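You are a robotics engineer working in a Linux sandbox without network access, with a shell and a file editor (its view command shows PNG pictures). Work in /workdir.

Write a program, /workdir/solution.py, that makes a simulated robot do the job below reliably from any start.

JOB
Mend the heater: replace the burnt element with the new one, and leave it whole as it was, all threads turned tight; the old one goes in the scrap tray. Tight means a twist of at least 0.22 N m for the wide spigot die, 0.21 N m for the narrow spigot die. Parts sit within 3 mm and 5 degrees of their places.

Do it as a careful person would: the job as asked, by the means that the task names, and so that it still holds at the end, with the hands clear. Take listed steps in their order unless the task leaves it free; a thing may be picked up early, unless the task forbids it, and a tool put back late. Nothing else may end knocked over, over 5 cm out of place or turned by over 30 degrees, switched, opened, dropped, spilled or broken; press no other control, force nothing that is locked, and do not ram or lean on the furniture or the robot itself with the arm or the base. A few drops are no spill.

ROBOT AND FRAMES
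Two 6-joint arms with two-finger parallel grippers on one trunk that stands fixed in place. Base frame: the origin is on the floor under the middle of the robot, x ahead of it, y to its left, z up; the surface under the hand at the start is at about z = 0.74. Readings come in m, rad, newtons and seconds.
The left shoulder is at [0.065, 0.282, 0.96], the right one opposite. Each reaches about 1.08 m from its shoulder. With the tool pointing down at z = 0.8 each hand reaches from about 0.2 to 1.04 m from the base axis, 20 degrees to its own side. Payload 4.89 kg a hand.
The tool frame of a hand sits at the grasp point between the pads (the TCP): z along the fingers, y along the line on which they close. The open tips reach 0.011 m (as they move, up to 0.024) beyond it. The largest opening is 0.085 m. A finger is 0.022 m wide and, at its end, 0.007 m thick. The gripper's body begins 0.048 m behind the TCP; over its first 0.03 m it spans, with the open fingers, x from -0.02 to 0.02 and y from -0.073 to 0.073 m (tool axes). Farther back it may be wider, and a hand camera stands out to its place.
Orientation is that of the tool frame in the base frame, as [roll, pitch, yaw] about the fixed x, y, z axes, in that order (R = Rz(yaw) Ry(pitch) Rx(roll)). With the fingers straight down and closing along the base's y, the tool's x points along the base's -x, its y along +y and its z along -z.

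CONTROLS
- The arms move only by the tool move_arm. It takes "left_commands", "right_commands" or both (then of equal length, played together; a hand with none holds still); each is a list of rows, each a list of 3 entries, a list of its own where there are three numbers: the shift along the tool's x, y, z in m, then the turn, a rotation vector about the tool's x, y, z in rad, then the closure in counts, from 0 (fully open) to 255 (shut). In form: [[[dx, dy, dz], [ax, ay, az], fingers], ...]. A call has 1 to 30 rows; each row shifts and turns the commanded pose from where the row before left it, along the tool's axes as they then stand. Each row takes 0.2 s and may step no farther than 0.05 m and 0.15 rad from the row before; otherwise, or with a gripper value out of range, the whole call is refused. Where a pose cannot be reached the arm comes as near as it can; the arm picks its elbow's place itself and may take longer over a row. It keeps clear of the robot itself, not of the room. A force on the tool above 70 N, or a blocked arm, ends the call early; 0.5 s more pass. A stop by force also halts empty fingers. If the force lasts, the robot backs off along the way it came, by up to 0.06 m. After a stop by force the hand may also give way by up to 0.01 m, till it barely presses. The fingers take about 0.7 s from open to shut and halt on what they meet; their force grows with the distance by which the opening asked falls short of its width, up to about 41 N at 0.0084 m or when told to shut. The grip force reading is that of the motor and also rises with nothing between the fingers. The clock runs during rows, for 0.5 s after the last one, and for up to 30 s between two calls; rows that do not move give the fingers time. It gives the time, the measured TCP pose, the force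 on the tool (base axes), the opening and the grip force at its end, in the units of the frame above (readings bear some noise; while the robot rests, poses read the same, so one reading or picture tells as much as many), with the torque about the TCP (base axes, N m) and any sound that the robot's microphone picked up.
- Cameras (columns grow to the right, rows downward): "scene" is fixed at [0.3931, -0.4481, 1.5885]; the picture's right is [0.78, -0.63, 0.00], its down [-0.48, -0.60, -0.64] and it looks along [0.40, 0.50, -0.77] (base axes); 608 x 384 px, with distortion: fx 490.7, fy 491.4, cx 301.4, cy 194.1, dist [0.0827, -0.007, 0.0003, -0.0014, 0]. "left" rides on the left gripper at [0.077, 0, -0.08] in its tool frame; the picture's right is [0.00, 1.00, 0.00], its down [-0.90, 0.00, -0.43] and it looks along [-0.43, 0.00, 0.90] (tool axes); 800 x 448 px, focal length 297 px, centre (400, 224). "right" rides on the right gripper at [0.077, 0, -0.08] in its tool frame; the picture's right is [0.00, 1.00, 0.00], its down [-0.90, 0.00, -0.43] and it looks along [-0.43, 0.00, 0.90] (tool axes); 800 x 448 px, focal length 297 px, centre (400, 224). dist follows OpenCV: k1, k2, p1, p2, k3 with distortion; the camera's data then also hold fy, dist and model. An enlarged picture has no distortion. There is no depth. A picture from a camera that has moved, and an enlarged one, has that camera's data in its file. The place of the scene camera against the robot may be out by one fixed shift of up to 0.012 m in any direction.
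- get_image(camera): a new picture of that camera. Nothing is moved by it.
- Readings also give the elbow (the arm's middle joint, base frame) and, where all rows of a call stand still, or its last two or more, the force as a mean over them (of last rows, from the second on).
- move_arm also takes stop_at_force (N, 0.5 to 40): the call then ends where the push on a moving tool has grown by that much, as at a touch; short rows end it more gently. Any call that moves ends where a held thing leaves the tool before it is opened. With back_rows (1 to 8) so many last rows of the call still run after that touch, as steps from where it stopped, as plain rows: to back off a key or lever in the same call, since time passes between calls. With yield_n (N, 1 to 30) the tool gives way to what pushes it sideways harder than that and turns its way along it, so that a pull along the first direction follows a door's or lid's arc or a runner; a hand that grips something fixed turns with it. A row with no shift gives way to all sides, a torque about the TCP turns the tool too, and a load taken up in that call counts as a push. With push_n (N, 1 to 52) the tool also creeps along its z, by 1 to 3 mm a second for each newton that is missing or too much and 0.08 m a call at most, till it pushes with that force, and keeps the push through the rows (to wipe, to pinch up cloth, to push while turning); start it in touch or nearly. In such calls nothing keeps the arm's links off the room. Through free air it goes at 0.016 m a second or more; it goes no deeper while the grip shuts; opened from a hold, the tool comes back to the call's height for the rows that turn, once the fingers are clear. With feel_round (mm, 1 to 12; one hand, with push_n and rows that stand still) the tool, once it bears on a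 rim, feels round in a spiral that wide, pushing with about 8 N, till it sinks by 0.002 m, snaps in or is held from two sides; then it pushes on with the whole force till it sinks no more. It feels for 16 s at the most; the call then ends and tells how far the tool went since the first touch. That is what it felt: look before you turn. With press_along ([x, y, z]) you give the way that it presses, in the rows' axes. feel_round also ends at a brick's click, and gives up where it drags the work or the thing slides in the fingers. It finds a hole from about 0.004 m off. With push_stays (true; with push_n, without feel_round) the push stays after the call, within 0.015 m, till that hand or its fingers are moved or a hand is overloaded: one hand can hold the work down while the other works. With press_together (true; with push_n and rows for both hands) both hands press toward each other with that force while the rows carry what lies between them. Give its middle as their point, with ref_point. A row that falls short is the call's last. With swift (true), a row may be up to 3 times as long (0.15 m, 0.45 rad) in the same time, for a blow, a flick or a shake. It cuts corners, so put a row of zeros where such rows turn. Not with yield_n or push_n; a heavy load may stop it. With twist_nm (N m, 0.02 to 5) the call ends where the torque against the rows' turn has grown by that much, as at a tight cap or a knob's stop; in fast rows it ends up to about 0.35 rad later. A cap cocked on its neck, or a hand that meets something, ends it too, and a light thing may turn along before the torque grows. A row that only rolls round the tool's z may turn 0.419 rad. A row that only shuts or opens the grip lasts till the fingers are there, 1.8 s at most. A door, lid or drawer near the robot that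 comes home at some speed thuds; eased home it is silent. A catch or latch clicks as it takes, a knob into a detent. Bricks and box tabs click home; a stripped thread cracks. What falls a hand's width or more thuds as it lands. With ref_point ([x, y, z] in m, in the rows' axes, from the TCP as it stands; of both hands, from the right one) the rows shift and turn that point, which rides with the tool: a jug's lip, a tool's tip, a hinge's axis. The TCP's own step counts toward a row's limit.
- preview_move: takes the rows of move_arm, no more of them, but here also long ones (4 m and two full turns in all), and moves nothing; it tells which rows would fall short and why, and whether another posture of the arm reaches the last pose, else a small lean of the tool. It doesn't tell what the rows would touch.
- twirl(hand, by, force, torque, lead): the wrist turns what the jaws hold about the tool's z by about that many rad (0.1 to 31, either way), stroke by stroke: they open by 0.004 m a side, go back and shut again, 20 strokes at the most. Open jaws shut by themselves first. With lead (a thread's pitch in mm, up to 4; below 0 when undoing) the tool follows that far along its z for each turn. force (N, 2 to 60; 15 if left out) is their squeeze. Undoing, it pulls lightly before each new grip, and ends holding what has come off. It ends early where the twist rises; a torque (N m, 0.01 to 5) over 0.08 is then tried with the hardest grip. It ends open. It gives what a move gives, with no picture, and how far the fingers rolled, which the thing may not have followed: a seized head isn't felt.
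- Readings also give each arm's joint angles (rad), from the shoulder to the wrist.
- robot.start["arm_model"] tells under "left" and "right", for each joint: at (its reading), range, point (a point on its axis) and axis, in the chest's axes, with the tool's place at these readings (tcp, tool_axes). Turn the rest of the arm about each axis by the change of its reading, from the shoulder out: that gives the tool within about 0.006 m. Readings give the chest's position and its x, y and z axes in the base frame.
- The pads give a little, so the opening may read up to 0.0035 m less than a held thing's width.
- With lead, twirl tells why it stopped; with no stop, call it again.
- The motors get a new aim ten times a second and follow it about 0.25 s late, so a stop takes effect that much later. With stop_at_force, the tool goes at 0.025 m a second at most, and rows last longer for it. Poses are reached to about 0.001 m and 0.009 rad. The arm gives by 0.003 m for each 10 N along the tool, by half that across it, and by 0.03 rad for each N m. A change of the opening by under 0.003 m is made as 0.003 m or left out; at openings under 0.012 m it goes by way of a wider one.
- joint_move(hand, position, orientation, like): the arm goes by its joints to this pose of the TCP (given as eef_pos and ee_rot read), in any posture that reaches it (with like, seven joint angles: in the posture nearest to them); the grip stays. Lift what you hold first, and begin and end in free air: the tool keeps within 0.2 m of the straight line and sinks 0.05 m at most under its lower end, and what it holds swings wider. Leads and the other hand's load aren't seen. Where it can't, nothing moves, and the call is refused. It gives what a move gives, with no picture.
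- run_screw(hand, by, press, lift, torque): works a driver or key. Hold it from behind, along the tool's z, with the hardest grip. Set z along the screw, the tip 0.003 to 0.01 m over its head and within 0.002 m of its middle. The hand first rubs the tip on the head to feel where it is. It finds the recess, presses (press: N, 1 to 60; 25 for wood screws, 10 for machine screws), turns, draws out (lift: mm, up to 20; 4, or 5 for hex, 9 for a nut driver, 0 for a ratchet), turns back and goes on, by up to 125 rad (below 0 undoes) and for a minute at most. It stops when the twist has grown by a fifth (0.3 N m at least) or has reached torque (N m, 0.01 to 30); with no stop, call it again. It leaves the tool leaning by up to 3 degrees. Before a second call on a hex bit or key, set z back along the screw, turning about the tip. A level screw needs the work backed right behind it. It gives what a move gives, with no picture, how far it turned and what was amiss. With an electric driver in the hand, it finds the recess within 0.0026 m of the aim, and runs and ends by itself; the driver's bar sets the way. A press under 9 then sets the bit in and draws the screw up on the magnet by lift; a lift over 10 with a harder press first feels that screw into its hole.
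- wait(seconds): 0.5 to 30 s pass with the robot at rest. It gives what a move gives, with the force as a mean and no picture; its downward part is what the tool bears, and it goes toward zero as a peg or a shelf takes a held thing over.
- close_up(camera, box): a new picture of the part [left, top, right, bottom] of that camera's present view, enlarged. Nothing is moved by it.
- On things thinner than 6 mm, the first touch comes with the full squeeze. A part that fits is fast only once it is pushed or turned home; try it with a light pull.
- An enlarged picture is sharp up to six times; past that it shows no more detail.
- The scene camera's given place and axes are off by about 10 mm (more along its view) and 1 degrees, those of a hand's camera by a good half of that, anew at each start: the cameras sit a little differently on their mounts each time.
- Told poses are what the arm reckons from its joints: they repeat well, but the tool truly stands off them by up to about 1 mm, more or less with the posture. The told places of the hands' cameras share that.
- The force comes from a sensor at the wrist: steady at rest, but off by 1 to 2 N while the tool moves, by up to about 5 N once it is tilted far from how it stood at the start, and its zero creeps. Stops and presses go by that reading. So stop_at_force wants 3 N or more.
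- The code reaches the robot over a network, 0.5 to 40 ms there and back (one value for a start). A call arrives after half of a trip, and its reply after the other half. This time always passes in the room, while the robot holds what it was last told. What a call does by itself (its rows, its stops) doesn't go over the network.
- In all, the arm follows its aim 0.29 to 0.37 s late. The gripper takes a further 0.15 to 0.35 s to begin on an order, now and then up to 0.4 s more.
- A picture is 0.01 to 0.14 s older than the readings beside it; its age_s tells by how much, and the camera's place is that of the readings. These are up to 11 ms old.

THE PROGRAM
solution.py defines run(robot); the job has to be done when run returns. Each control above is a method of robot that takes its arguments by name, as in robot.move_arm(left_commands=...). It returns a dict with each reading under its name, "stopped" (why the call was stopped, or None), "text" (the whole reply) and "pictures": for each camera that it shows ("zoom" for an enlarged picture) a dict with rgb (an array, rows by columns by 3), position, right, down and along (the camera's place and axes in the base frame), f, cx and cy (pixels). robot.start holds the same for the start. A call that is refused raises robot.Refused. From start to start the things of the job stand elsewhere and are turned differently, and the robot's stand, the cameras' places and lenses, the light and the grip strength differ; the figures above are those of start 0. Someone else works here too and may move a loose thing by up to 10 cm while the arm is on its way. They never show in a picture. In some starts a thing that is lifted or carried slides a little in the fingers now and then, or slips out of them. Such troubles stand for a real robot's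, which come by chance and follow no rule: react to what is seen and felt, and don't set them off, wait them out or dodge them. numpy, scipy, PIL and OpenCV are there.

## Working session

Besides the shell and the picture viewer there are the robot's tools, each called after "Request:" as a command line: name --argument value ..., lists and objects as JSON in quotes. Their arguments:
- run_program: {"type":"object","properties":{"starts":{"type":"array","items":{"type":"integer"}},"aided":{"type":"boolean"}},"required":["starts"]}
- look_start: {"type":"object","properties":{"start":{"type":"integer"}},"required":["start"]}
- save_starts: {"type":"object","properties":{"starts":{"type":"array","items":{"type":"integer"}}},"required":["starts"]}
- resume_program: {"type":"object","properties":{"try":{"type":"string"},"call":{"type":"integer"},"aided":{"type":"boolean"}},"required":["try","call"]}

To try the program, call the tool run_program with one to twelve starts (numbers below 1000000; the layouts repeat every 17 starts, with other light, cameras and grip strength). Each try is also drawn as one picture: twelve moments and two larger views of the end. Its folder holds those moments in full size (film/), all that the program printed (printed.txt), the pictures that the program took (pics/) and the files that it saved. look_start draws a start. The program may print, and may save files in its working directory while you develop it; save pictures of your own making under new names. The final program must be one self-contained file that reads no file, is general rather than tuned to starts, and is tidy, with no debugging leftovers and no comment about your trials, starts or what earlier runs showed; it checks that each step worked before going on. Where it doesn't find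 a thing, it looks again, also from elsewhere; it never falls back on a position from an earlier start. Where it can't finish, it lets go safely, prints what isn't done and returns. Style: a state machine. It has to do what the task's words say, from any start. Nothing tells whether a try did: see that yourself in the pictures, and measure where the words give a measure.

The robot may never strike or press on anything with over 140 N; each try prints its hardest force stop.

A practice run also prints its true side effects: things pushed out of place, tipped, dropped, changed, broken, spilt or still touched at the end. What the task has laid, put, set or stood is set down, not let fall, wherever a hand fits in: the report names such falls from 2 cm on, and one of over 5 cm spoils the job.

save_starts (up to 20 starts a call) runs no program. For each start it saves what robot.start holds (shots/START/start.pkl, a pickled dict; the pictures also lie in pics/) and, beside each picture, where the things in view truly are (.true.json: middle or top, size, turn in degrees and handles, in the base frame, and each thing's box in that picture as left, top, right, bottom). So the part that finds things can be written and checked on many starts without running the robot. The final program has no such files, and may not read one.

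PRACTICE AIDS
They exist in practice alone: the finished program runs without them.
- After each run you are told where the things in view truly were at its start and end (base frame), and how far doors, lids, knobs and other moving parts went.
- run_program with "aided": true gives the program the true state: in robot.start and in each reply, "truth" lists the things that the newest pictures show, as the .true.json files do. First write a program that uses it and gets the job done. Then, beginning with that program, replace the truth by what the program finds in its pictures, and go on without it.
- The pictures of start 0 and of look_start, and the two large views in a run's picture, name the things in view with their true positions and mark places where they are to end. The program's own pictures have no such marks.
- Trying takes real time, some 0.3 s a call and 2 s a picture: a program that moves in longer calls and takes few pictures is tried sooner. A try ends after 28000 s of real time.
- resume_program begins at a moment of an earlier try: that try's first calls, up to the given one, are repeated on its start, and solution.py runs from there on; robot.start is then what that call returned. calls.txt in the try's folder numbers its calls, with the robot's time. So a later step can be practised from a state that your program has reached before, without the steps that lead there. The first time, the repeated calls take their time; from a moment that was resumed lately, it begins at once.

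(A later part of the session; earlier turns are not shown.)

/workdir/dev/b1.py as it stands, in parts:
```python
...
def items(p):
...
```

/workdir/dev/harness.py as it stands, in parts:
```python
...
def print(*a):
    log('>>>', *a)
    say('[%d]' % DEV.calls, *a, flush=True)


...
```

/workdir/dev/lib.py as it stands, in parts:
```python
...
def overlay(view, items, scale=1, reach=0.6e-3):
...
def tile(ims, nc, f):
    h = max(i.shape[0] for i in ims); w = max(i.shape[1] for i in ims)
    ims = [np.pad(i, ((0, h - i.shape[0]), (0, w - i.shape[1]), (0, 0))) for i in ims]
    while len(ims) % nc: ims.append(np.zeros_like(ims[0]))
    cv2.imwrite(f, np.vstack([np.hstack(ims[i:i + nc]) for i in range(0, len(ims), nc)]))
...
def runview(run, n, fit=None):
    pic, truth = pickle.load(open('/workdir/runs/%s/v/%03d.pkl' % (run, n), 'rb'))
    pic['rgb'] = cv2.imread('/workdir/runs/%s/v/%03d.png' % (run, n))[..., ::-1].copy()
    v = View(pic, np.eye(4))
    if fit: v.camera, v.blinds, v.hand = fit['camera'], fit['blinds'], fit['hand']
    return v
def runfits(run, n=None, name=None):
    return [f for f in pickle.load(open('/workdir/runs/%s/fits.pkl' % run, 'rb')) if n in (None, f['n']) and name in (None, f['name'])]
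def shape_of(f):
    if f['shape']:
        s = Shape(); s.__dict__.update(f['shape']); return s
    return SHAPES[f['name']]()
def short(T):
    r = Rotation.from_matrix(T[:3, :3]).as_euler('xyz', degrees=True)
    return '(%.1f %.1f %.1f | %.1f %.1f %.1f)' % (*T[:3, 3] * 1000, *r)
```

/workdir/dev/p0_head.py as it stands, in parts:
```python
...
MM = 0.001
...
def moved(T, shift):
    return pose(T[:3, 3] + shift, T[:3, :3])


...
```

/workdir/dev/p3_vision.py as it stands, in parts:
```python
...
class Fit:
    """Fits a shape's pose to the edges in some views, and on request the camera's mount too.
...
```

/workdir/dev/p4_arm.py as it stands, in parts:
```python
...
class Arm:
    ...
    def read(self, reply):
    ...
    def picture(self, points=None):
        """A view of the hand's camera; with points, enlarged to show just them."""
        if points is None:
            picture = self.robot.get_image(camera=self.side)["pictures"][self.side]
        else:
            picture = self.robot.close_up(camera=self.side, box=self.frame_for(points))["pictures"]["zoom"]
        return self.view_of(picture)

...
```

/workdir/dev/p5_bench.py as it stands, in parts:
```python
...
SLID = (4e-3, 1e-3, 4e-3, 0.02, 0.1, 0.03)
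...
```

```bash
cd /workdir/dev; cat p3_vision.py
```

```text
# ---------------------------------------------------------------- pictures and fitting

def camera_pose(picture):
    axes = np.stack([picture["right"], picture["down"], picture["along"]], 1)
    return pose(picture["position"], Rotation.from_matrix(axes).as_matrix())


class View:
    """One picture of a hand's camera, with the solids that may stand in its way."""

    def __init__(self, picture, mount_error, hand=()):
        self.rgb = picture["rgb"]
        self.picture = picture  #DEV
        self.told = camera_pose(picture)
        self.camera = self.told @ mount_error
        self.focal = picture["f"]
        self.centre = np.array([picture["cx"], picture["cy"]]) - 0.5
        self.hand, self.blinds = list(hand), list(hand)
        self.outlines_only, self.tolerance = False, 0.4 * MM
        self.smooth = cv2.GaussianBlur(np.sqrt(self.rgb.astype(np.float32) + 8) * 16, (0, 0), 0.8)

    def reduced_to(self, colour_test):
        """The same view with no edges but the outlines of one colour."""
        view = copy.copy(self)
        view.outlines_only, view.tolerance = True, 1.2 * MM
        mask = colour_test(*np.moveaxis(cv2.GaussianBlur(self.rgb.astype(np.float32), (0, 0), 0.7), 2, 0))
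        view.smooth = cv2.GaussianBlur(np.dstack([mask * np.float32(80)] * 3), (0, 0), 1.0)
        return view

    @property
    def eye(self):
        return self.camera[:3, 3]

    def project(self, points, camera=None):
        local = apply(inverse(self.camera if camera is None else camera), points)
        return local[..., :2] / np.maximum(local[..., 2:], 1e-3) * self.focal + self.centre

    def inside(self, pixels, margin=3):
        h, w = self.rgb.shape[:2]
        return ((pixels > margin) & (pixels < (w - 1 - margin, h - 1 - margin))).all(-1)

    def sample(self, pixels, image=None):
        pixels = np.clip(pixels, -9, 9000).astype(np.float32)
        return cv2.remap(self.smooth if image is None else image, pixels[..., 0], pixels[..., 1],
                         cv2.INTER_LINEAR, borderMode=cv2.BORDER_REPLICATE)

    def colour(self, points):
        """The median colour at those of the points that are in sight, or None."""
        pixels = self.project(points)
        seen = self.inside(pixels) & ~hidden(points, self.eye, self.blinds, 0)
        return np.median(self.sample(pixels[None, seen], self.rgb)[0], 0) if seen.any() else None


class Edges:
    """The edge points of a shape that a view shows, and the picture's edges beside them."""

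    def __init__(self, view, shape, T, reach):
        eye = apply(inverse(T), view.eye)
        local = shape.seen_from(eye)
        world = apply(T, local)
        pixels = view.project(world)
        keep = ~hidden(local, eye, shape.solids, -0.4 * MM)
        if view.outlines_only:
            keep &= ~hidden(2 * local - eye, eye, shape.solids, -0.4 * MM)
        self.facing = int(keep.sum())
        keep &= view.inside(pixels)
        keep[keep] = ~hidden(world[keep], view.eye, view.blinds, 1.5 * MM)
        self.view, self.local, self.pixels = view, local[keep], pixels[keep]
        self.count = int(keep.sum())
        self.keep = keep  #DEV
        if self.count == 0:
            return
        world = world[keep]
        along = unit(view.project(world + shape.tangents[keep] @ T[:3, :3].T * 1e-4) - self.pixels)
        self.normals = np.c_[along[:, 1], -along[:, 0]]
        self.scale = view.focal / apply(inverse(view.camera), world)[:, 2]
        self._search(along, reach)

    def _search(self, along, reach):
        span = math.ceil(reach * np.median(self.scale)) + 2
        steps = np.arange(-span - 1, span + 1.25, 0.5)
        line = self.pixels[:, None] + steps[None, :, None] * self.normals[:, None]
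        before, middle, after = (self.view.sample(line + k * along[:, None]) for k in (-1.2, 0, 1.2))
        profile = (before + middle + after) / 3
        slope = np.linalg.norm(profile[:, 2:] - profile[:, :-2], axis=2)
        slant = np.linalg.norm(after - before, axis=2)[:, 1:-1] / 2.4
        left, peak, right = slope[:, :-2], slope[:, 1:-1], slope[:, 2:]
        is_peak = (peak >= left) & (peak > right) & (peak > 2.0) & (slant[:, 1:-1] < 0.5 * peak + 1.0)
        where = steps[2:-2] + 0.25 * (right - left) / np.maximum(2 * peak - left - right, 1e-6) * is_peak
        strength = is_peak * peak ** 2 / (peak ** 2 + 6.0 ** 2)
        near = np.exp(-2.0 * (where / (reach * self.scale[:, None] + 1.5)) ** 2)
        best = (strength * near * peak ** 0.25).argmax(1)
        rows = np.arange(self.count)
        self.found = where[rows, best]
        self.strength = strength[rows, best]

    def support(self):
        """The share of the edges that the picture bears out, in the direction where it is least."""
        hits = self.strength * (np.abs(self.found) < 0.7 + self.view.tolerance * self.scale)
        expected = self.normals.T @ self.normals + 0.5 * np.eye(2)
        return np.linalg.eigvals(np.linalg.solve(expected, self.normals.T * hits @ self.normals)).real.min()

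    def misses(self, T, camera):
        """How far the found edges lie from the shape's, in pixels."""
        shift = self.view.project(apply(T, self.local), camera) - self.pixels
        return self.found - (shift * self.normals).sum(1)


class Fit:
    """Fits a shape's pose to the edges in some views, and on request the camera's mount too.

    The spread says how far the pose may be from the guess, as six standard deviations in the axes
    of the pivot, which is a frame on the shape. The share says how much of the shape is in sight,
    the quality how much of that the pictures bear out.
    """

    def __init__(self, shape, guess, views, spread, reach, pivot=ORIGIN, mount_spread=(), start=None):
        self.shape, self.guess, self.views, self.pivot = shape, guess, views, pivot
        self.spread = np.r_[spread, mount_spread]
        self.x = np.zeros(len(self.spread)) if start is None else start
        self.mount_guess = inverse(views[0].told) @ views[0].camera
        finest = 1.5 * views[0].tolerance
        while reach > finest:
            self._improve(reach)
            reach *= 0.7
        for _ in range(2):
            self._improve(finest)
        self.pose = self._pose(self.x)
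        edges = self._edges(finest)
        self.quality = sum(e.support() for e in edges) / len(views)
        self.share = sum(e.count / e.facing for e in edges) / len(views)

    def _pose(self, x):
        return self.guess @ self.pivot @ nudge(x[:6]) @ inverse(self.pivot)

    def _mount(self, x):
        return self.mount_guess @ nudge(x[6:]) if len(x) > 6 else self.mount_guess

    def _edges(self, reach):
        self.mount_error = self._mount(self.x)
        for view in self.views:
            view.camera = view.told @ self.mount_error
        edges = (Edges(view, self.shape, self._pose(self.x), reach) for view in self.views)
        return [e for e in edges if e.count]

    def _improve(self, reach):
        edges = self._edges(reach)
        if not edges:
            return

        def misses(x):
            T, mount = self._pose(x), self._mount(x)
            return np.concatenate([e.misses(T, e.view.told @ mount) for e in edges])

        scale = np.concatenate([e.scale for e in edges])
        strength = np.concatenate([e.strength for e in edges])
        r = misses(self.x)
        J = np.stack([(r - misses(self.x + 1e-6 * d)) / 1e-6 for d in np.eye(len(self.x))], 1)
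        noise, width = 1.0 + 0.5 * MM * scale, 0.4 + 0.35 * reach * scale
        prior, step = self.spread ** -2.0, np.zeros(len(self.x))
        for _ in range(5):
            weight = strength / noise ** 2 / (1 + ((r - J @ step) / width) ** 2) ** 2
            step = np.linalg.solve(J.T @ (J * weight[:, None]) + np.diag(prior),
                                   J.T @ (weight * r) - prior * self.x)
        self.x = self.x + step


def thorough_fit(shape, guess, views, spread, reach, pivot):
    """The best of several fits from slightly different starts, since glints can mislead one."""
    fits = [Fit(shape, guess, views, spread, reach, pivot)]
    if 0.2 < fits[0].quality < 0.85:
        kicks = np.minimum(spread, [(0, 1.5 * MM, 0, 0, 0, 0), (0, 3 * MM, 0, 0, 0, 0), (0, 0, 0, 0, 0, 0.025)])
        starts = [np.zeros(6)] + [fits[0].x + side * kick for kick in np.unique(kicks, axis=0) for side in (-1, 1)]
        fits += [Fit(shape, guess, views, spread, 2 * MM, pivot, start=start) for start in starts]
    return max(fits, key=lambda fit: fit.quality + 0.02 * (fit is fits[0]))


def edge_maps(view, xs, ys, z):
    """How strongly the level plane at z shows an edge near each grid point, for 8 directions."""
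    cell = xs[1] - xs[0]
    grid = np.stack([*np.meshgrid(xs, ys), np.full((len(ys), len(xs)), z)], -1)
    pixels = view.project(grid)
    blur = 0.3 * cell * view.focal / np.linalg.norm(view.eye - grid.mean((0, 1)))
    flat = view.sample(pixels, cv2.GaussianBlur(view.smooth, (0, 0), max(blur, 0.3)))
    gx, gy = (cv2.Sobel(flat, cv2.CV_32F, *d) / 4 for d in ((1, 0), (0, 1)))
    slopes = [np.linalg.norm(gy * math.cos(a) - gx * math.sin(a), axis=2) for a in np.arange(8) * math.pi / 8]
    maps = []
    for k in range(8):
        clear = np.maximum(slopes[k] - 1.2 * slopes[(k + 4) % 8], 0) ** 2
        near = cv2.dilate(clear / (clear + 12.0 ** 2), np.ones((3, 3)))
        maps.append(np.where(view.inside(pixels), near - 0.6 * cv2.blur(near, (13, 13)), 0.1).astype(np.float32))
    return np.array(maps)


def top_edges(shape, count):
    """Some of the edge points that show from anywhere above, with their directions."""
    middle = shape.points.mean(0)
    keep = np.abs(shape.tangents[:, 2]) < 0.9
    for side in (X, Y, -X, -Y):
        eye = middle + Z + 0.3 * side
        keep &= ~hidden(shape.seen_from(eye), eye, shape.solids, -0.4 * MM)
    chosen = np.random.default_rng(0).permutation(np.flatnonzero(keep))[:count]
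    return shape.seen_from(middle + Z)[chosen], shape.tangents[chosen]


def search(views, shape, centre, radius, yaws, lies):
    """The likeliest poses of a shape within a radius of the centre, the best first.

    Each is one of the lies, put at the centre's level and turned by a yaw in the given range.
    """
    cell, middle = 2 * MM, shape.points.mean(0)
    pad = math.ceil((np.linalg.norm(shape.points - middle, axis=1) + np.abs(shape.radii)).max() / cell) + 1
    n = math.ceil(radius / cell)
    xs, ys = (c + np.arange(-n - pad, n + pad + 1) * cell for c in centre[:2])
    eye = np.mean([view.eye for view in views], 0)

    @functools.lru_cache(maxsize=None)
    def maps(level):
        return np.mean([edge_maps(view, xs, ys, centre[2] + level * cell) for view in views], 0)

    found = []
    for lie in lies:
        lie = moved(lie, -apply(lie, middle) * (1, 1, 0))
        points, tangents = top_edges(Shape().join(shape, lie), 90)
        planes = [maps(round(z / cell)) for z in points[:, 2]]
        size = np.linalg.norm(points[:, :2], axis=1).max()
        best, best_yaw = np.full((2, 2 * n + 1, 2 * n + 1), -1e9, np.float32)
        for yaw in np.linspace(*yaws, 1 + math.ceil((yaws[1] - yaws[0]) * size / (2.5 * cell))):
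            spots, ways = points @ rot(Z, yaw).T, tangents @ rot(Z, yaw).T
            sight = spots + centre - eye
            ways = ways - sight * ways[:, 2:] / sight[:, 2:]
            ways = np.round(np.arctan2(ways[:, 1], ways[:, 0]) * 8 / math.pi).astype(int) % 8
            spots = np.round(spots / cell).astype(int) + pad
            score = sum(plane[w, j:j + 2 * n + 1, i:i + 2 * n + 1]
                        for plane, w, (i, j, _) in zip(planes, ways.tolist(), spots.tolist())) / len(points)
            best_yaw[score > best] = yaw
            best = np.maximum(best, score)
        for j, i in np.argwhere((best == cv2.dilate(best, np.ones((5, 5)))) & (best > 0.2)):
            found.append((best[j, i], (xs[i + pad], ys[j + pad], centre[2], float(best_yaw[j, i])), lie))
    return (flat_pose(*place) @ lie for _, place, lie in sorted(found, key=lambda peak: -peak[0]))
```

```bash
cd /workdir; ls runs | tail -15; ls runs/035_start308; cat dev/lg.py; grep -n "STATE\|==" runs/035_start308/log.txt | head -5; wc -l runs/035_start308/log.txt; sed -n 1,5p runs/035_start308/log.txt
```

```text
034_start182
034_start199
034_start216
035_start300
035_start301
035_start302
035_start303
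035_start304
035_start305
035_start306
035_start307
035_start308
035_start309
035_start310
035_start311
calls.txt
ck
film
film.png
fits.pkl
log.txt
pics
printed.txt
solution.py
v
"""lg.py run from to [minq]  - log between calls"""
import sys, re
run, a, b = sys.argv[1], int(sys.argv[2]), int(sys.argv[3]); minq = float(sys.argv[4]) if len(sys.argv) > 4 else 0.3
on = False
for l in open('/workdir/runs/%s/log.txt' % run):
    m = re.match(r'\[(\d+) ', l)
    if m: on = a <= int(m[1]) <= b
    m = re.search(r' q(\d\.\d\d) ', l)
    if on and not (m and float(m[1]) < minq): print(re.sub(r' +', ' ', l.rstrip())[:230])
188 runs/035_start308/log.txt
[0 t0 r1] SURVEY None None right
      truth element [0.84, -0.266, 0.757] 126.0 7 [0.737, 0.776]
      truth flat plate half [0.634, 0.063, 0.799] -90.0 0 [0.794, 0.804]
      truth perforated heat shield [0.634, -0.028, 0.799] -90.0 0 [0.787, 0.81]
      truth wide spigot die [0.634, 0.04, 0.819] -90.0 0 [0.804, 0.834]
```

```bash
cd /workdir; cat dev/lib.py; cat dev/showfit.py; cat dev/ed.py; cat dev/build.py
```

```text
import glob, pickle, os, sys
for _f in sorted(glob.glob('/workdir/dev/p[0-9]_*.py')): exec(compile(open(_f).read(), _f, 'exec'))
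note_fit = note = note_calibration = note_state = lambda *a: None
np.set_printoptions(precision=4, suppress=True, linewidth=160)
def loadpic(f): return pickle.load(open(f, 'rb'))['pic']
def overlay(view, items, scale=1, reach=0.6e-3):
    im = cv2.resize(view.rgb[..., ::-1], None, fx=scale, fy=scale, interpolation=cv2.INTER_CUBIC).copy()
    for shape, T in items:
        e = Edges(view, shape, T, reach)
        for i in range(e.count):
            ok = e.strength[i] > 0.3 and abs(e.found[i]) < 0.7 + view.tolerance * e.scale[i]
            p = ((e.pixels[i] + 0.5) * scale - 0.5) * 8
            cv2.circle(im, (int(p[0]), int(p[1])), 9, (0, 255, 0) if ok else (0, 0, 255), -1, cv2.LINE_AA, 3)
    return im
def rectify(view, T, z, x0, x1, y0, y1, res, grid=5):
    xs = np.arange(x0, x1, res); ys = np.arange(y1, y0, -res)
    P = np.stack([*np.meshgrid(xs, ys), np.full((len(ys), len(xs)), z)], -1) * MM
    im = view.sample(view.project(apply(T, P)), view.rgb)[..., ::-1].copy()
    if grid:
        for x in range(int(math.ceil(x0 / grid)) * grid, int(x1), grid):
            for y in range(int(math.ceil(y0 / grid)) * grid, int(y1), grid):
                cv2.circle(im, (round((x - x0) / res), round((y1 - y) / res)), 1, (0, 0, 255) if x % 10 == 0 and y % 10 == 0 else (255, 0, 0), -1)
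            if x % 10 == 0: cv2.putText(im, str(x), (round((x - x0) / res) - 10, 12), 0, 0.4, (0, 255, 255), 1)
        for y in range(int(math.ceil(y0 / 10)) * 10, int(y1), 10): cv2.putText(im, str(y), (0, round((y1 - y) / res) + 4), 0, 0.4, (0, 255, 255), 1)
    return im
def tile(ims, nc, f):
    h = max(i.shape[0] for i in ims); w = max(i.shape[1] for i in ims)
    ims = [np.pad(i, ((0, h - i.shape[0]), (0, w - i.shape[1]), (0, 0))) for i in ims]
    while len(ims) % nc: ims.append(np.zeros_like(ims[0]))
    cv2.imwrite(f, np.vstack([np.hstack(ims[i:i + nc]) for i in range(0, len(ims), nc)]))
def fingers_old(T, gap):
    s = Shape(); h = gap / 2 / MM
    for k in (1, -1):
        for y0, y1, z0, z1, w in ((h, h + 8, -20, 24, 11), (h + 4, h + 24, -45, 2, 14), (h + 4, 75, -90, -20, 20)):
            s.prism(box(-w, w, min(k * y0, k * y1), max(k * y0, k * y1)), z0, z1)
    return [move_solid(T, p) for p in s.solids]
def report(shape, items):
    """mean signed miss (mm, along image normal) per edge label"""
    acc = {}
    for view, T in items:
        e = Edges(view, shape, T, 1.0e-3)
        if not e.count: continue
        lab = np.array(shape.labels)[e.keep]
        J = np.stack([((view.project(apply(T, e.local + d * 1e-4)) - e.pixels) * e.normals).sum(1) / 0.1 for d in np.eye(3)], 1)
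        for l in set(lab):
            m = (lab == l) & (e.strength > 0.3)
            if m.sum() >= 3:
                j = J[m].mean(0); k = np.abs(j[:2]).argmax()
                acc.setdefault(l, []).append('%s%+.1f(%d%%)' % ('xy'[k], np.median(e.found[m] / J[m, k]), 100 * m.sum() / (lab == l).sum()))
    L = np.array(shape.labels)
    for l in sorted(acc):
        p = shape.points[L == l] * 1000
        if np.linalg.norm(p[0] - p[-1]) > 2.5 * np.linalg.norm(p[0] - p[1]): print(l, p[0].round(0), p[-1].round(0), shape.radii[L == l][0] * 1000 or '', ' '.join(acc[l]))

SHAPES = {'wide die': lambda: die_shape(19.55), 'narrow die': lambda: die_shape(14.55), 'heat shield': shield_shape, 'flat plate': plate_shape,
          'burnt element': element_shape, 'new element': element_shape, 'scrap tray': tray_shape, 'leaflet': leaflet_shape}
def runview(run, n, fit=None):
    pic, truth = pickle.load(open('/workdir/runs/%s/v/%03d.pkl' % (run, n), 'rb'))
    pic['rgb'] = cv2.imread('/workdir/runs/%s/v/%03d.png' % (run, n))[..., ::-1].copy()
    v = View(pic, np.eye(4))
    if fit: v.camera, v.blinds, v.hand = fit['camera'], fit['blinds'], fit['hand']
    return v
def runfits(run, n=None, name=None):
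    return [f for f in pickle.load(open('/workdir/runs/%s/fits.pkl' % run, 'rb')) if n in (None, f['n']) and name in (None, f['name'])]
def shape_of(f):
    if f['shape']:
        s = Shape(); s.__dict__.update(f['shape']); return s
    return SHAPES[f['name']]()
def short(T):
    r = Rotation.from_matrix(T[:3, :3]).as_euler('xyz', degrees=True)
    return '(%.1f %.1f %.1f | %.1f %.1f %.1f)' % (*T[:3, 3] * 1000, *r)
"""showfit.py run out.png ncols scale n[:k] ...   (k-th fit of picture n; default best)"""
from lib import *
run, out, nc, sc = sys.argv[1], sys.argv[2], int(sys.argv[3]), float(sys.argv[4])
ims = []
for a in sys.argv[5:]:
    n, _, k = a.partition(':'); fs = runfits(run, int(n))
    if not fs: v = runview(run, int(n)); ims.append(overlay(v, [], sc)); continue
    f = fs[int(k)] if k else max(fs, key=lambda f: f['q'])
    v = runview(run, int(n), f); im = overlay(v, [(shape_of(f), f['pose'])], sc)
    cv2.putText(im, '%s %s q%.2f' % (a, f['name'], f['q']), (4, 16), 0, 0.5, (0, 255, 255), 1); ims.append(im)
tile(ims, nc, out)
def sub(f, a, b, n=1):
    f = '/workdir/dev/' + f; s = open(f).read(); assert a in s, (f, a)
    assert n == 0 or s.count(a) == 1, ('ambiguous', f, a)
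    open(f, 'w').write(s.replace(a, b))
def between(f, a, b, new):
    f = '/workdir/dev/' + f; s = open(f).read(); i = s.index(a); j = s.index(b, i + 1) if b else len(s)
    open(f, 'w').write(s[:i] + new + s[j:])
"""build.py final | dev [resume_checkpoint] [extra.py]"""
import glob, sys, re
src = ''.join(open(f).read() for f in sorted(glob.glob('/workdir/dev/p[0-9]_*.py')))
if sys.argv[1] == 'final':
    src = ''.join(l for l in src.splitlines(True) if '#DEV' not in l)
else:
    ck = [a for a in sys.argv[2:] if a.endswith('.pkl')]
    src += '\nRESUME = %r\n' % ('/workdir/' + ck[0] if ck else None) + open('/workdir/dev/harness.py').read()
    for a in sys.argv[2:]:
        if a.endswith('.py'): src += '\n' + open(a).read()
compile(src, 'solution.py', 'exec')
open('/workdir/solution.py', 'w').write(src)
print(len(src.splitlines()), 'lines')
```

```bash
cd /workdir; grep -n "^\[" runs/035_start308/log.txt | grep -v "fit\|stroke" | grep " [A-Z_]\{4,\} " | head -30; python3 dev/lg.py 035_start308 95 125 0.3 | head -70
```

```text
1:[0 t0 r1] SURVEY None None right
25:[5 t24 r91] CALIBRATE None None right
62:[45 t116 r262] FIND_LEAFLET None None right
64:[47 t120 r272] TAKE_STOCK None None right
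81:[59 t136 r292] CHOOSE None None right
82:[59 t136 r292] PLAN narrow die MAT right
85:[63 t146 r303] TAKE narrow die MAT left
86:[72 t158 r312] UNSCREW narrow die MAT left
94:[109 t226 r411] LIFT narrow die MAT left
103:[112 t228 r415] SET_DOWN narrow die MAT left
143:[120 t248 r452] VERIFY narrow die MAT left
152:[124 t251 r456] TAKE_STOCK narrow die MAT left
153:[124 t251 r456] CHOOSE narrow die MAT left
154:[124 t251 r456] PLAN wide die MAT left
158:[127 t256 r462] RECOVER wide die MAT left
159:[129 t259 r464] TAKE_STOCK wide die MAT left
160:[129 t259 r464] CHOOSE wide die MAT left
161:[129 t259 r464] PLAN wide die MAT left
165:[132 t263 r468] RECOVER wide die MAT left
166:[134 t266 r470] TAKE_STOCK wide die MAT left
167:[134 t266 r470] CHOOSE wide die MAT left
168:[134 t266 r470] PLAN wide die MAT left
172:[137 t274 r477] RECOVER wide die MAT left
173:[139 t277 r480] TAKE_STOCK wide die MAT left
174:[139 t277 r480] CHOOSE wide die MAT left
175:[139 t277 r480] PLAN wide die MAT left
179:[142 t281 r484] RECOVER wide die MAT left
180:[144 t284 r486] TAKE_STOCK wide die MAT left
181:[144 t284 r486] CHOOSE wide die MAT left
182:[144 t284 r486] PLAN wide die MAT left
[109 t226 r411] LIFT narrow die MAT left
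 free? 0.7
 truth flat plate half [0.634, 0.064, 0.799] -90.0 0 [0.794, 0.804]
 truth perforated heat shield [0.635, -0.027, 0.799] -90.0 0 [0.787, 0.81]
 truth wide spigot die [0.634, 0.041, 0.819] -90.0 0 [0.804, 0.834]
 truth narrow spigot die [0.634, 0.106, 0.829] -133.0 1 [0.813, 0.844]
 truth grooved plate half [0.634, 0.042, 0.797] -90.0 0 [0.78, 0.814]
 fit p22 narrow die IN_GRIP q0.69 s0.66 (634.1 106.7 820.2 | -0.2 0.4 62.7) d=[-0.3 -0.7 -0.2 -1. 0.6 -0. ] col=[39 42 44]
 fit p22 narrow die SLID q0.69 s0.66 (634.1 106.6 820.1 | -0.4 0.6 62.7) d=[-0.4 -0.8 -0.3 -5.6 4.5 0.2] col=[39 42 44]
[112 t228 r415] SET_DOWN narrow die MAT left
 truth flat plate half [0.583, 0.079, 0.8] -125.0 16 [0.775, 0.825]
 truth perforated heat shield [0.532, 0.007, 0.775] -125.0 15 [0.758, 0.793]
 truth wide spigot die [0.567, 0.056, 0.813] -125.0 15 [0.793, 0.833]
 truth narrow spigot die [0.559, 0.17, 0.79] 168.0 25 [0.768, 0.812]
 truth burnt element [0.575, 0.067, 0.793] -125.0 15 [0.759, 0.827]
 truth grooved plate half [0.571, 0.062, 0.792] -125.0 15 [0.75, 0.835]
 fit p23 narrow die SLID q0.34 s0.81 (558.9 164.6 778.5 | -3.3 -0.2 0.3) d=[ 0.2 -4. -0.2 -65.3 -5.3 0.4] col=[32 34 34]
 fit p23 narrow die SLID q0.31 s0.74 (558.8 164.4 785.7 | -10.4 0.3 0.2) d=[ 0. -0.9 -0.3 -38.8 2.4 -0.1] col=[39 41 41]
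 fit p23 narrow die SLID q0.34 s0.76 (559.1 164.2 777.8 | -9.8 0.1 0.2) d=[ 0.3 -1.1 -1.3 -29.2 -0.6 0. ] col=[34 36 35]
 fit p23 narrow die SLID q0.36 s0.82 (558.9 165.0 779.6 | 2.9 -0.0 0.2) d=[ 0.1 -6.6 1.7 -107.4 -3.3 0.5] col=[33 36 35]
 fit p23 narrow die SLID q0.76 s0.74 (559.0 163.3 776.1 | -25.2 -0.2 0.5) d=[ 0.3 3.9 -9.7 -148.1 -6.9 1.3] col=[35 37 36]
 fit p23 narrow die SLID q0.76 s0.74 (559.0 163.3 776.0 | -25.3 -0.2 0.5) d=[ 0.3 2. -3.2 -149.2 -6.9 1.3] col=[35 37 36]
 fit p23 narrow die SLID q0.41 s0.90 (559.2 176.3 781.5 | 29.1 0.0 0.2) d=[ 0.5 2. 1.2 200.6 -2.2 0.7] col=[26 28 29]
[120 t248 r452] VERIFY narrow die MAT left
 truth flat plate half [0.583, 0.076, 0.8] -127.0 15 [0.775, 0.824]
 truth perforated heat shield [0.53, 0.005, 0.775] -127.0 15 [0.758, 0.793]
 truth wide spigot die [0.566, 0.054, 0.813] -127.0 15 [0.793, 0.833]
 truth narrow spigot die [0.559, 0.175, 0.765] 166.0 0 [0.75, 0.78]
 truth burnt element [0.574, 0.065, 0.793] -126.0 15 [0.759, 0.826]
 truth grooved plate half [0.57, 0.059, 0.792] -127.0 15 [0.75, 0.834]
 fit p24,25 narrow die LEVEL q0.66 s0.98 (559.1 174.7 750.2 | 0.0 0.0 0.0) d=[ 0.5 -0.1 0.1 0. 0.1 0. ] col=[52 57 61]
 fit p24,25 narrow die ASKEW q0.66 s0.98 (559.1 174.7 750.3 | 0.0 0.1 -0.0) d=[ 0.5 -0.1 0.1 0.2 0.9 -0. ] col=[52 57 61]
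[124 t251 r456] TAKE_STOCK narrow die MAT left
[124 t251 r456] CHOOSE narrow die MAT left
[124 t251 r456] PLAN wide die MAT left
[124 t251 r457] AIM wide die MAT left
>>> AIM: the heater does not look as it should
```

```bash
cd /workdir/dev; cat > /tmp/a.py <<'E'
import sys; sys.path.insert(0,'/workdir/dev')
from lib import *
run='035_start308'
fs=runfits(run,22); f=fs[0]; v=runview(run,22,f); sh=shape_of(f)
print({k:v_ for k,v_ in v.picture.items() if k!='rgb'})
ims=[]
for dz in (0,-6):
    T=moved(f['pose'],Z*dz*MM)
    ft=Fit(sh,T,[v],SLID,3*MM)
    print(dz,short(ft.pose),ft.quality)
    ims.append(overlay(v,[(sh,T)],1))
tile(ims,2,'/tmp/o.png')
E
python3 /tmp/a.py; sed -n 108,116p ../runs/035_start308/calls.txt | cut -c1-330
```

```text
{'position': array([0.7021, 0.0733, 0.9355]), 'right': array([-0.4579, -0.8889,  0.0066]), 'down': array([-0.802 ,  0.4164,  0.4283]), 'along': array([-0.3835,  0.1909, -0.9036]), 'f': 921.7, 'cx': 369.0, 'cy': -2.4, 'age_s': 0.099, 'n': 22}
0 (634.1 106.6 820.1 | -0.4 0.7 62.7) 0.6912028999492384
-6 (634.4 106.6 810.7 | 0.0 -0.4 62.7) 0.21031742821524363
108 224.3 s move_arm
109 225.7 s move_arm
110 227.0 s move_arm
111 228.0 s move_arm
112 228.0 s close_up
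113 232.9 s move_arm
114 232.9 s close_up
115 239.2 s move_arm
116 240.2 s move_arm
```

View /tmp/o.png

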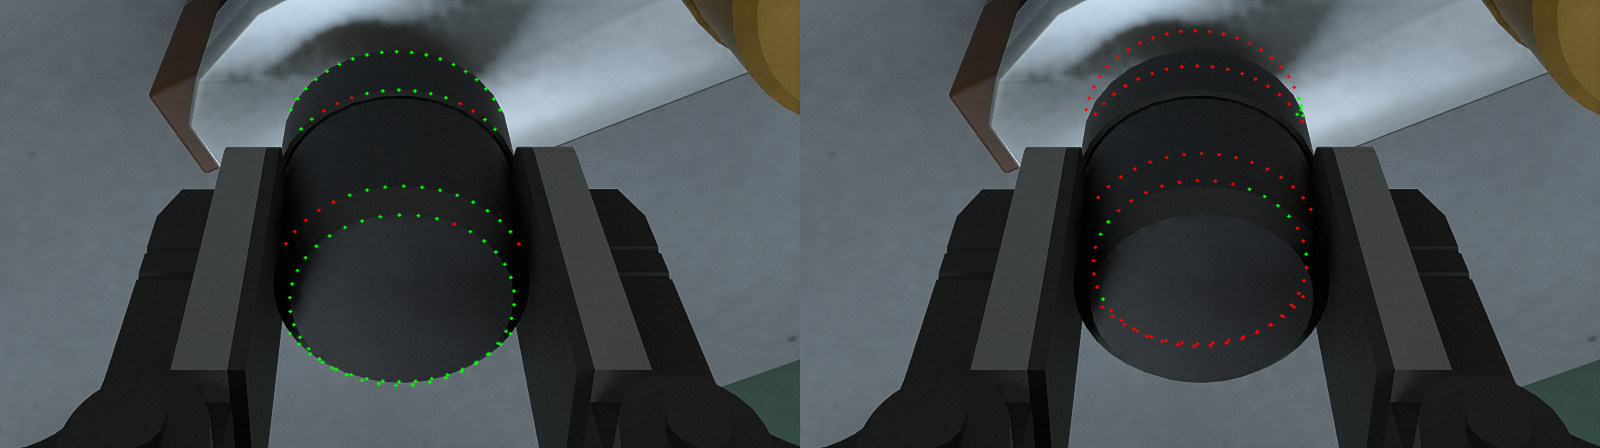

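```bash
cd /workdir/dev; cat t4.py; cat > /tmp/b.py <<'E'
import sys; sys.path.insert(0,'/workdir/dev')
sys.argv=['x']
exec(open('/workdir/dev/t4.py').read().split("if __name__")[0].split("for st in")[0])
E
python3 t4.py 0 12 14
```

```text
from lib import *
import time
note_fit = note = lambda *a: None
class Rb:
    class Refused(Exception): pass
    def __init__(s, n): s.start = pickle.load(open('/workdir/shots/%d/start.pkl' % n, 'rb'))
import json
def make(n):
    job = Job(Rb(n)); b = job.bench
    things = {}
    for f in glob.glob('/workdir/shots/%d/pics/*.true.json' % n):
        for t in json.load(open(f))['things']: things[t['name']] = t
    w = things['wide spigot die']['centre']
    b.update_heater(flat_pose(w[0], w[1], 0.78, math.pi / 2))
    b.leaflet.pose = b.heater.pose @ flat_pose(0, BOARD[0, 1] - 0.015, -0.04, -math.pi / 2)
    t = things['scrap tray']; b.tray.pose = flat_pose(*t['centre'][:2], 0.75, math.radians(t['yaw']))
    t = things['element']; b.new.pose = flat_pose(*t['centre'][:2], 0.75, math.radians(t['yaw'] + 180)) @ pose(-X * 0.0746)
    return job
if __name__ == '__main__':
  for n in map(int, sys.argv[1:]):
    t0 = time.time(); job = make(n); b = job.bench
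    print('start', n, short(b.heater.pose), 'init %.1f' % (time.time() - t0))
    while True:
        t0 = time.time()
        st = job.choose()
        if st is not State.PLAN: break
        try: assert job.plan() is not State.MAKE_ROOM
        except Trouble as e: print('   FAIL', e); break
        p, g = job.part, job.grasp
        print('  ', p.name, job.goal.name, job.arm.side, 'lean', g.lean, 'yaw', g.yaw, 'cost', g.cost, short(job.place), '%.1fs' % (time.time() - t0))
        b.mark(p, job.goal is Goal.HEATER, job.goal is Goal.HEATER)
        if not p.mounted: p.find(job.place)
        p.finished = job.goal is not Goal.MAT
start 0 (784.0 40.0 780.0 | 0.0 0.0 90.0) init 0.3
   narrow die MAT left lean 0 yaw 90 cost 0.0 (709.0 175.0 750.0 | 0.0 0.0 0.0) 1.0s
   wide die MAT left lean 0 yaw 90 cost 0.0 (679.0 85.0 750.0 | 0.0 0.0 0.0) 1.1s
   heat shield MAT right lean 0 yaw 0 cost 0 (679.0 -35.0 750.0 | 0.0 0.0 90.0) 1.0s
   flat plate MAT left lean 0 yaw 180 cost 0.0 (679.0 280.0 750.0 | 0.0 0.0 90.0) 0.7s
   burnt element TRAY right lean 0 yaw 180 cost 0 (699.0 -129.1 754.0 | 0.0 0.0 -90.0) 0.0s
   new element HEATER right lean 0 yaw 180 cost 0 (784.0 -28.0 786.0 | 0.0 0.0 90.0) 0.0s
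   flat plate HEATER left lean 0 yaw 180 cost 0.0 (784.0 40.0 794.0 | 0.0 0.0 90.0) 0.0s
   heat shield HEATER right lean 0 yaw 0 cost 0 (784.0 -27.8 787.2 | 0.0 0.0 90.0) 0.0s
   wide die HEATER left lean 0 yaw 0 cost 0.0 (784.0 40.0 804.0 | 0.0 0.0 0.0) 0.0s
   narrow die HEATER left lean 0 yaw 0 cost 0.0 (784.0 106.0 804.0 | 0.0 0.0 0.0) 0.0s
start 12 (884.0 40.0 780.0 | 0.0 0.0 90.0) init 0.2
   narrow die MAT left lean 0 yaw 90 cost 0.0 (809.0 175.0 750.0 | 0.0 0.0 0.0) 1.0s
   wide die MAT left lean 0 yaw 90 cost 0.0 (779.0 85.0 750.0 | 0.0 0.0 0.0) 1.4s
   heat shield MAT right lean 0 yaw 0 cost 0 (779.0 -35.0 750.0 | 0.0 0.0 90.0) 0.9s
   flat plate MAT left lean 0 yaw 180 cost 0.0 (779.0 280.0 750.0 | 0.0 0.0 90.0) 0.7s
   burnt element TRAY right lean 0 yaw 180 cost 0 (799.0 -129.1 754.0 | 0.0 0.0 -90.0) 0.0s
   new element HEATER right lean 0 yaw 180 cost 0 (884.0 -28.0 786.0 | 0.0 0.0 90.0) 0.0s
   flat plate HEATER left lean 0 yaw 180 cost 0.0 (884.0 40.0 794.0 | 0.0 0.0 90.0) 0.0s
   heat shield HEATER right lean 0 yaw 0 cost 0 (884.0 -27.8 787.2 | 0.0 0.0 90.0) 0.0s
   wide die HEATER left lean 0 yaw 0 cost 0.0 (884.0 40.0 804.0 | 0.0 0.0 0.0) 0.1s
   narrow die HEATER left lean 0 yaw 0 cost 0.0 (884.0 106.0 804.0 | 0.0 0.0 0.0) 0.0s
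start 14 (734.0 40.0 780.0 | 0.0 0.0 90.0) init 0.2
   narrow die MAT left lean 0 yaw 90 cost 0.0 (719.0 205.0 750.0 | 0.0 0.0 0.0) 1.3s
   wide die MAT left lean 0 yaw 90 cost 0.0 (629.0 220.0 750.0 | 0.0 0.0 0.0) 1.1s
   heat shield MAT right lean 0 yaw 0 cost 0 (689.0 -140.0 750.0 | 0.0 0.0 90.0) 1.2s
   flat plate MAT left lean 0 yaw 180 cost 0.0 (839.0 85.0 750.0 | 0.0 0.0 90.0) 1.0s
   burnt element TRAY right lean 0 yaw 180 cost 0 (649.3 -15.2 754.0 | 0.0 0.0 98.0) 0.0s
   new element HEATER right lean 0 yaw 180 cost 0 (734.0 -28.0 786.0 | 0.0 0.0 90.0) 0.0s
   flat plate HEATER left lean 0 yaw 180 cost 0.0 (734.0 40.0 794.0 | 0.0 0.0 90.0) 0.0s
   heat shield HEATER right lean 0 yaw 0 cost 0 (734.0 -27.8 787.2 | 0.0 0.0 90.0) 0.0s
   wide die HEATER left lean 0 yaw 0 cost 0.0 (734.0 40.0 804.0 | 0.0 0.0 0.0) 0.0s
   narrow die HEATER left lean 0 yaw 0 cost 0.0 (734.0 106.0 804.0 | 0.0 0.0 0.0) 0.0s
```

```bash
cd /workdir; grep -n ">>>" runs/035_start305/log.txt | head -20; grep -n "^\[.* \(AIM\|RECOVER\|TAKE\|LIFT\) new" runs/035_start305/log.txt | head -30
```

```text
467:>>> TAKE: the new element is not before the fingers
496:>>> TAKE: the new element does not sit right in the fingers
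509:>>> TAKE: the new element does not sit right in the fingers
522:>>> TAKE: the new element does not sit right in the fingers
530:>>> AIM: the new element is not where it was
557:>>> TAKE: the fingers have met something on their way to the new element
577:>>> TAKE: the fingers have met something on their way to the new element
597:>>> TAKE: the new element is not before the fingers
626:>>> TAKE: the new element does not sit right in the fingers
634:>>> AIM: the new element is not where it was
664:>>> TAKE: the new element does not sit right in the fingers
667:>>> done: calls 805 sim 1374.1 real 1881
189:[301 t480 r783] AIM new element HEATER right
192:[306 t485 r789] TAKE new element HEATER right
198:[317 t497 r802] LIFT new element HEATER right
226:[335 t528 r856] AIM new element MAT right
228:[337 t530 r859] TAKE new element MAT right
229:[346 t541 r869] LIFT new element MAT right
248:[364 t563 r899] AIM new element HEATER right
251:[369 t567 r904] TAKE new element HEATER right
256:[380 t579 r918] LIFT new element HEATER right
277:[395 t600 r949] AIM new element MAT right
279:[397 t603 r951] TAKE new element MAT right
280:[406 t613 r962] LIFT new element MAT right
299:[424 t635 r991] AIM new element HEATER right
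302:[429 t639 r996] TAKE new element HEATER right
307:[440 t652 r1008] LIFT new element HEATER right
328:[455 t672 r1038] AIM new element MAT right
330:[457 t675 r1040] TAKE new element MAT right
331:[466 t686 r1050] LIFT new element MAT right
349:[484 t707 r1078] AIM new element HEATER right
352:[489 t711 r1082] TAKE new element HEATER right
357:[500 t723 r1095] LIFT new element HEATER right
382:[517 t748 r1137] AIM new element MAT right
384:[519 t750 r1139] TAKE new element MAT right
385:[528 t761 r1151] LIFT new element MAT right
404:[546 t783 r1182] AIM new element HEATER right
407:[551 t787 r1187] TAKE new element HEATER right
413:[562 t800 r1200] LIFT new element HEATER right
438:[579 t823 r1234] AIM new element MAT right
440:[581 t826 r1236] TAKE new element MAT right
441:[590 t836 r1244] LIFT new element MAT right
```

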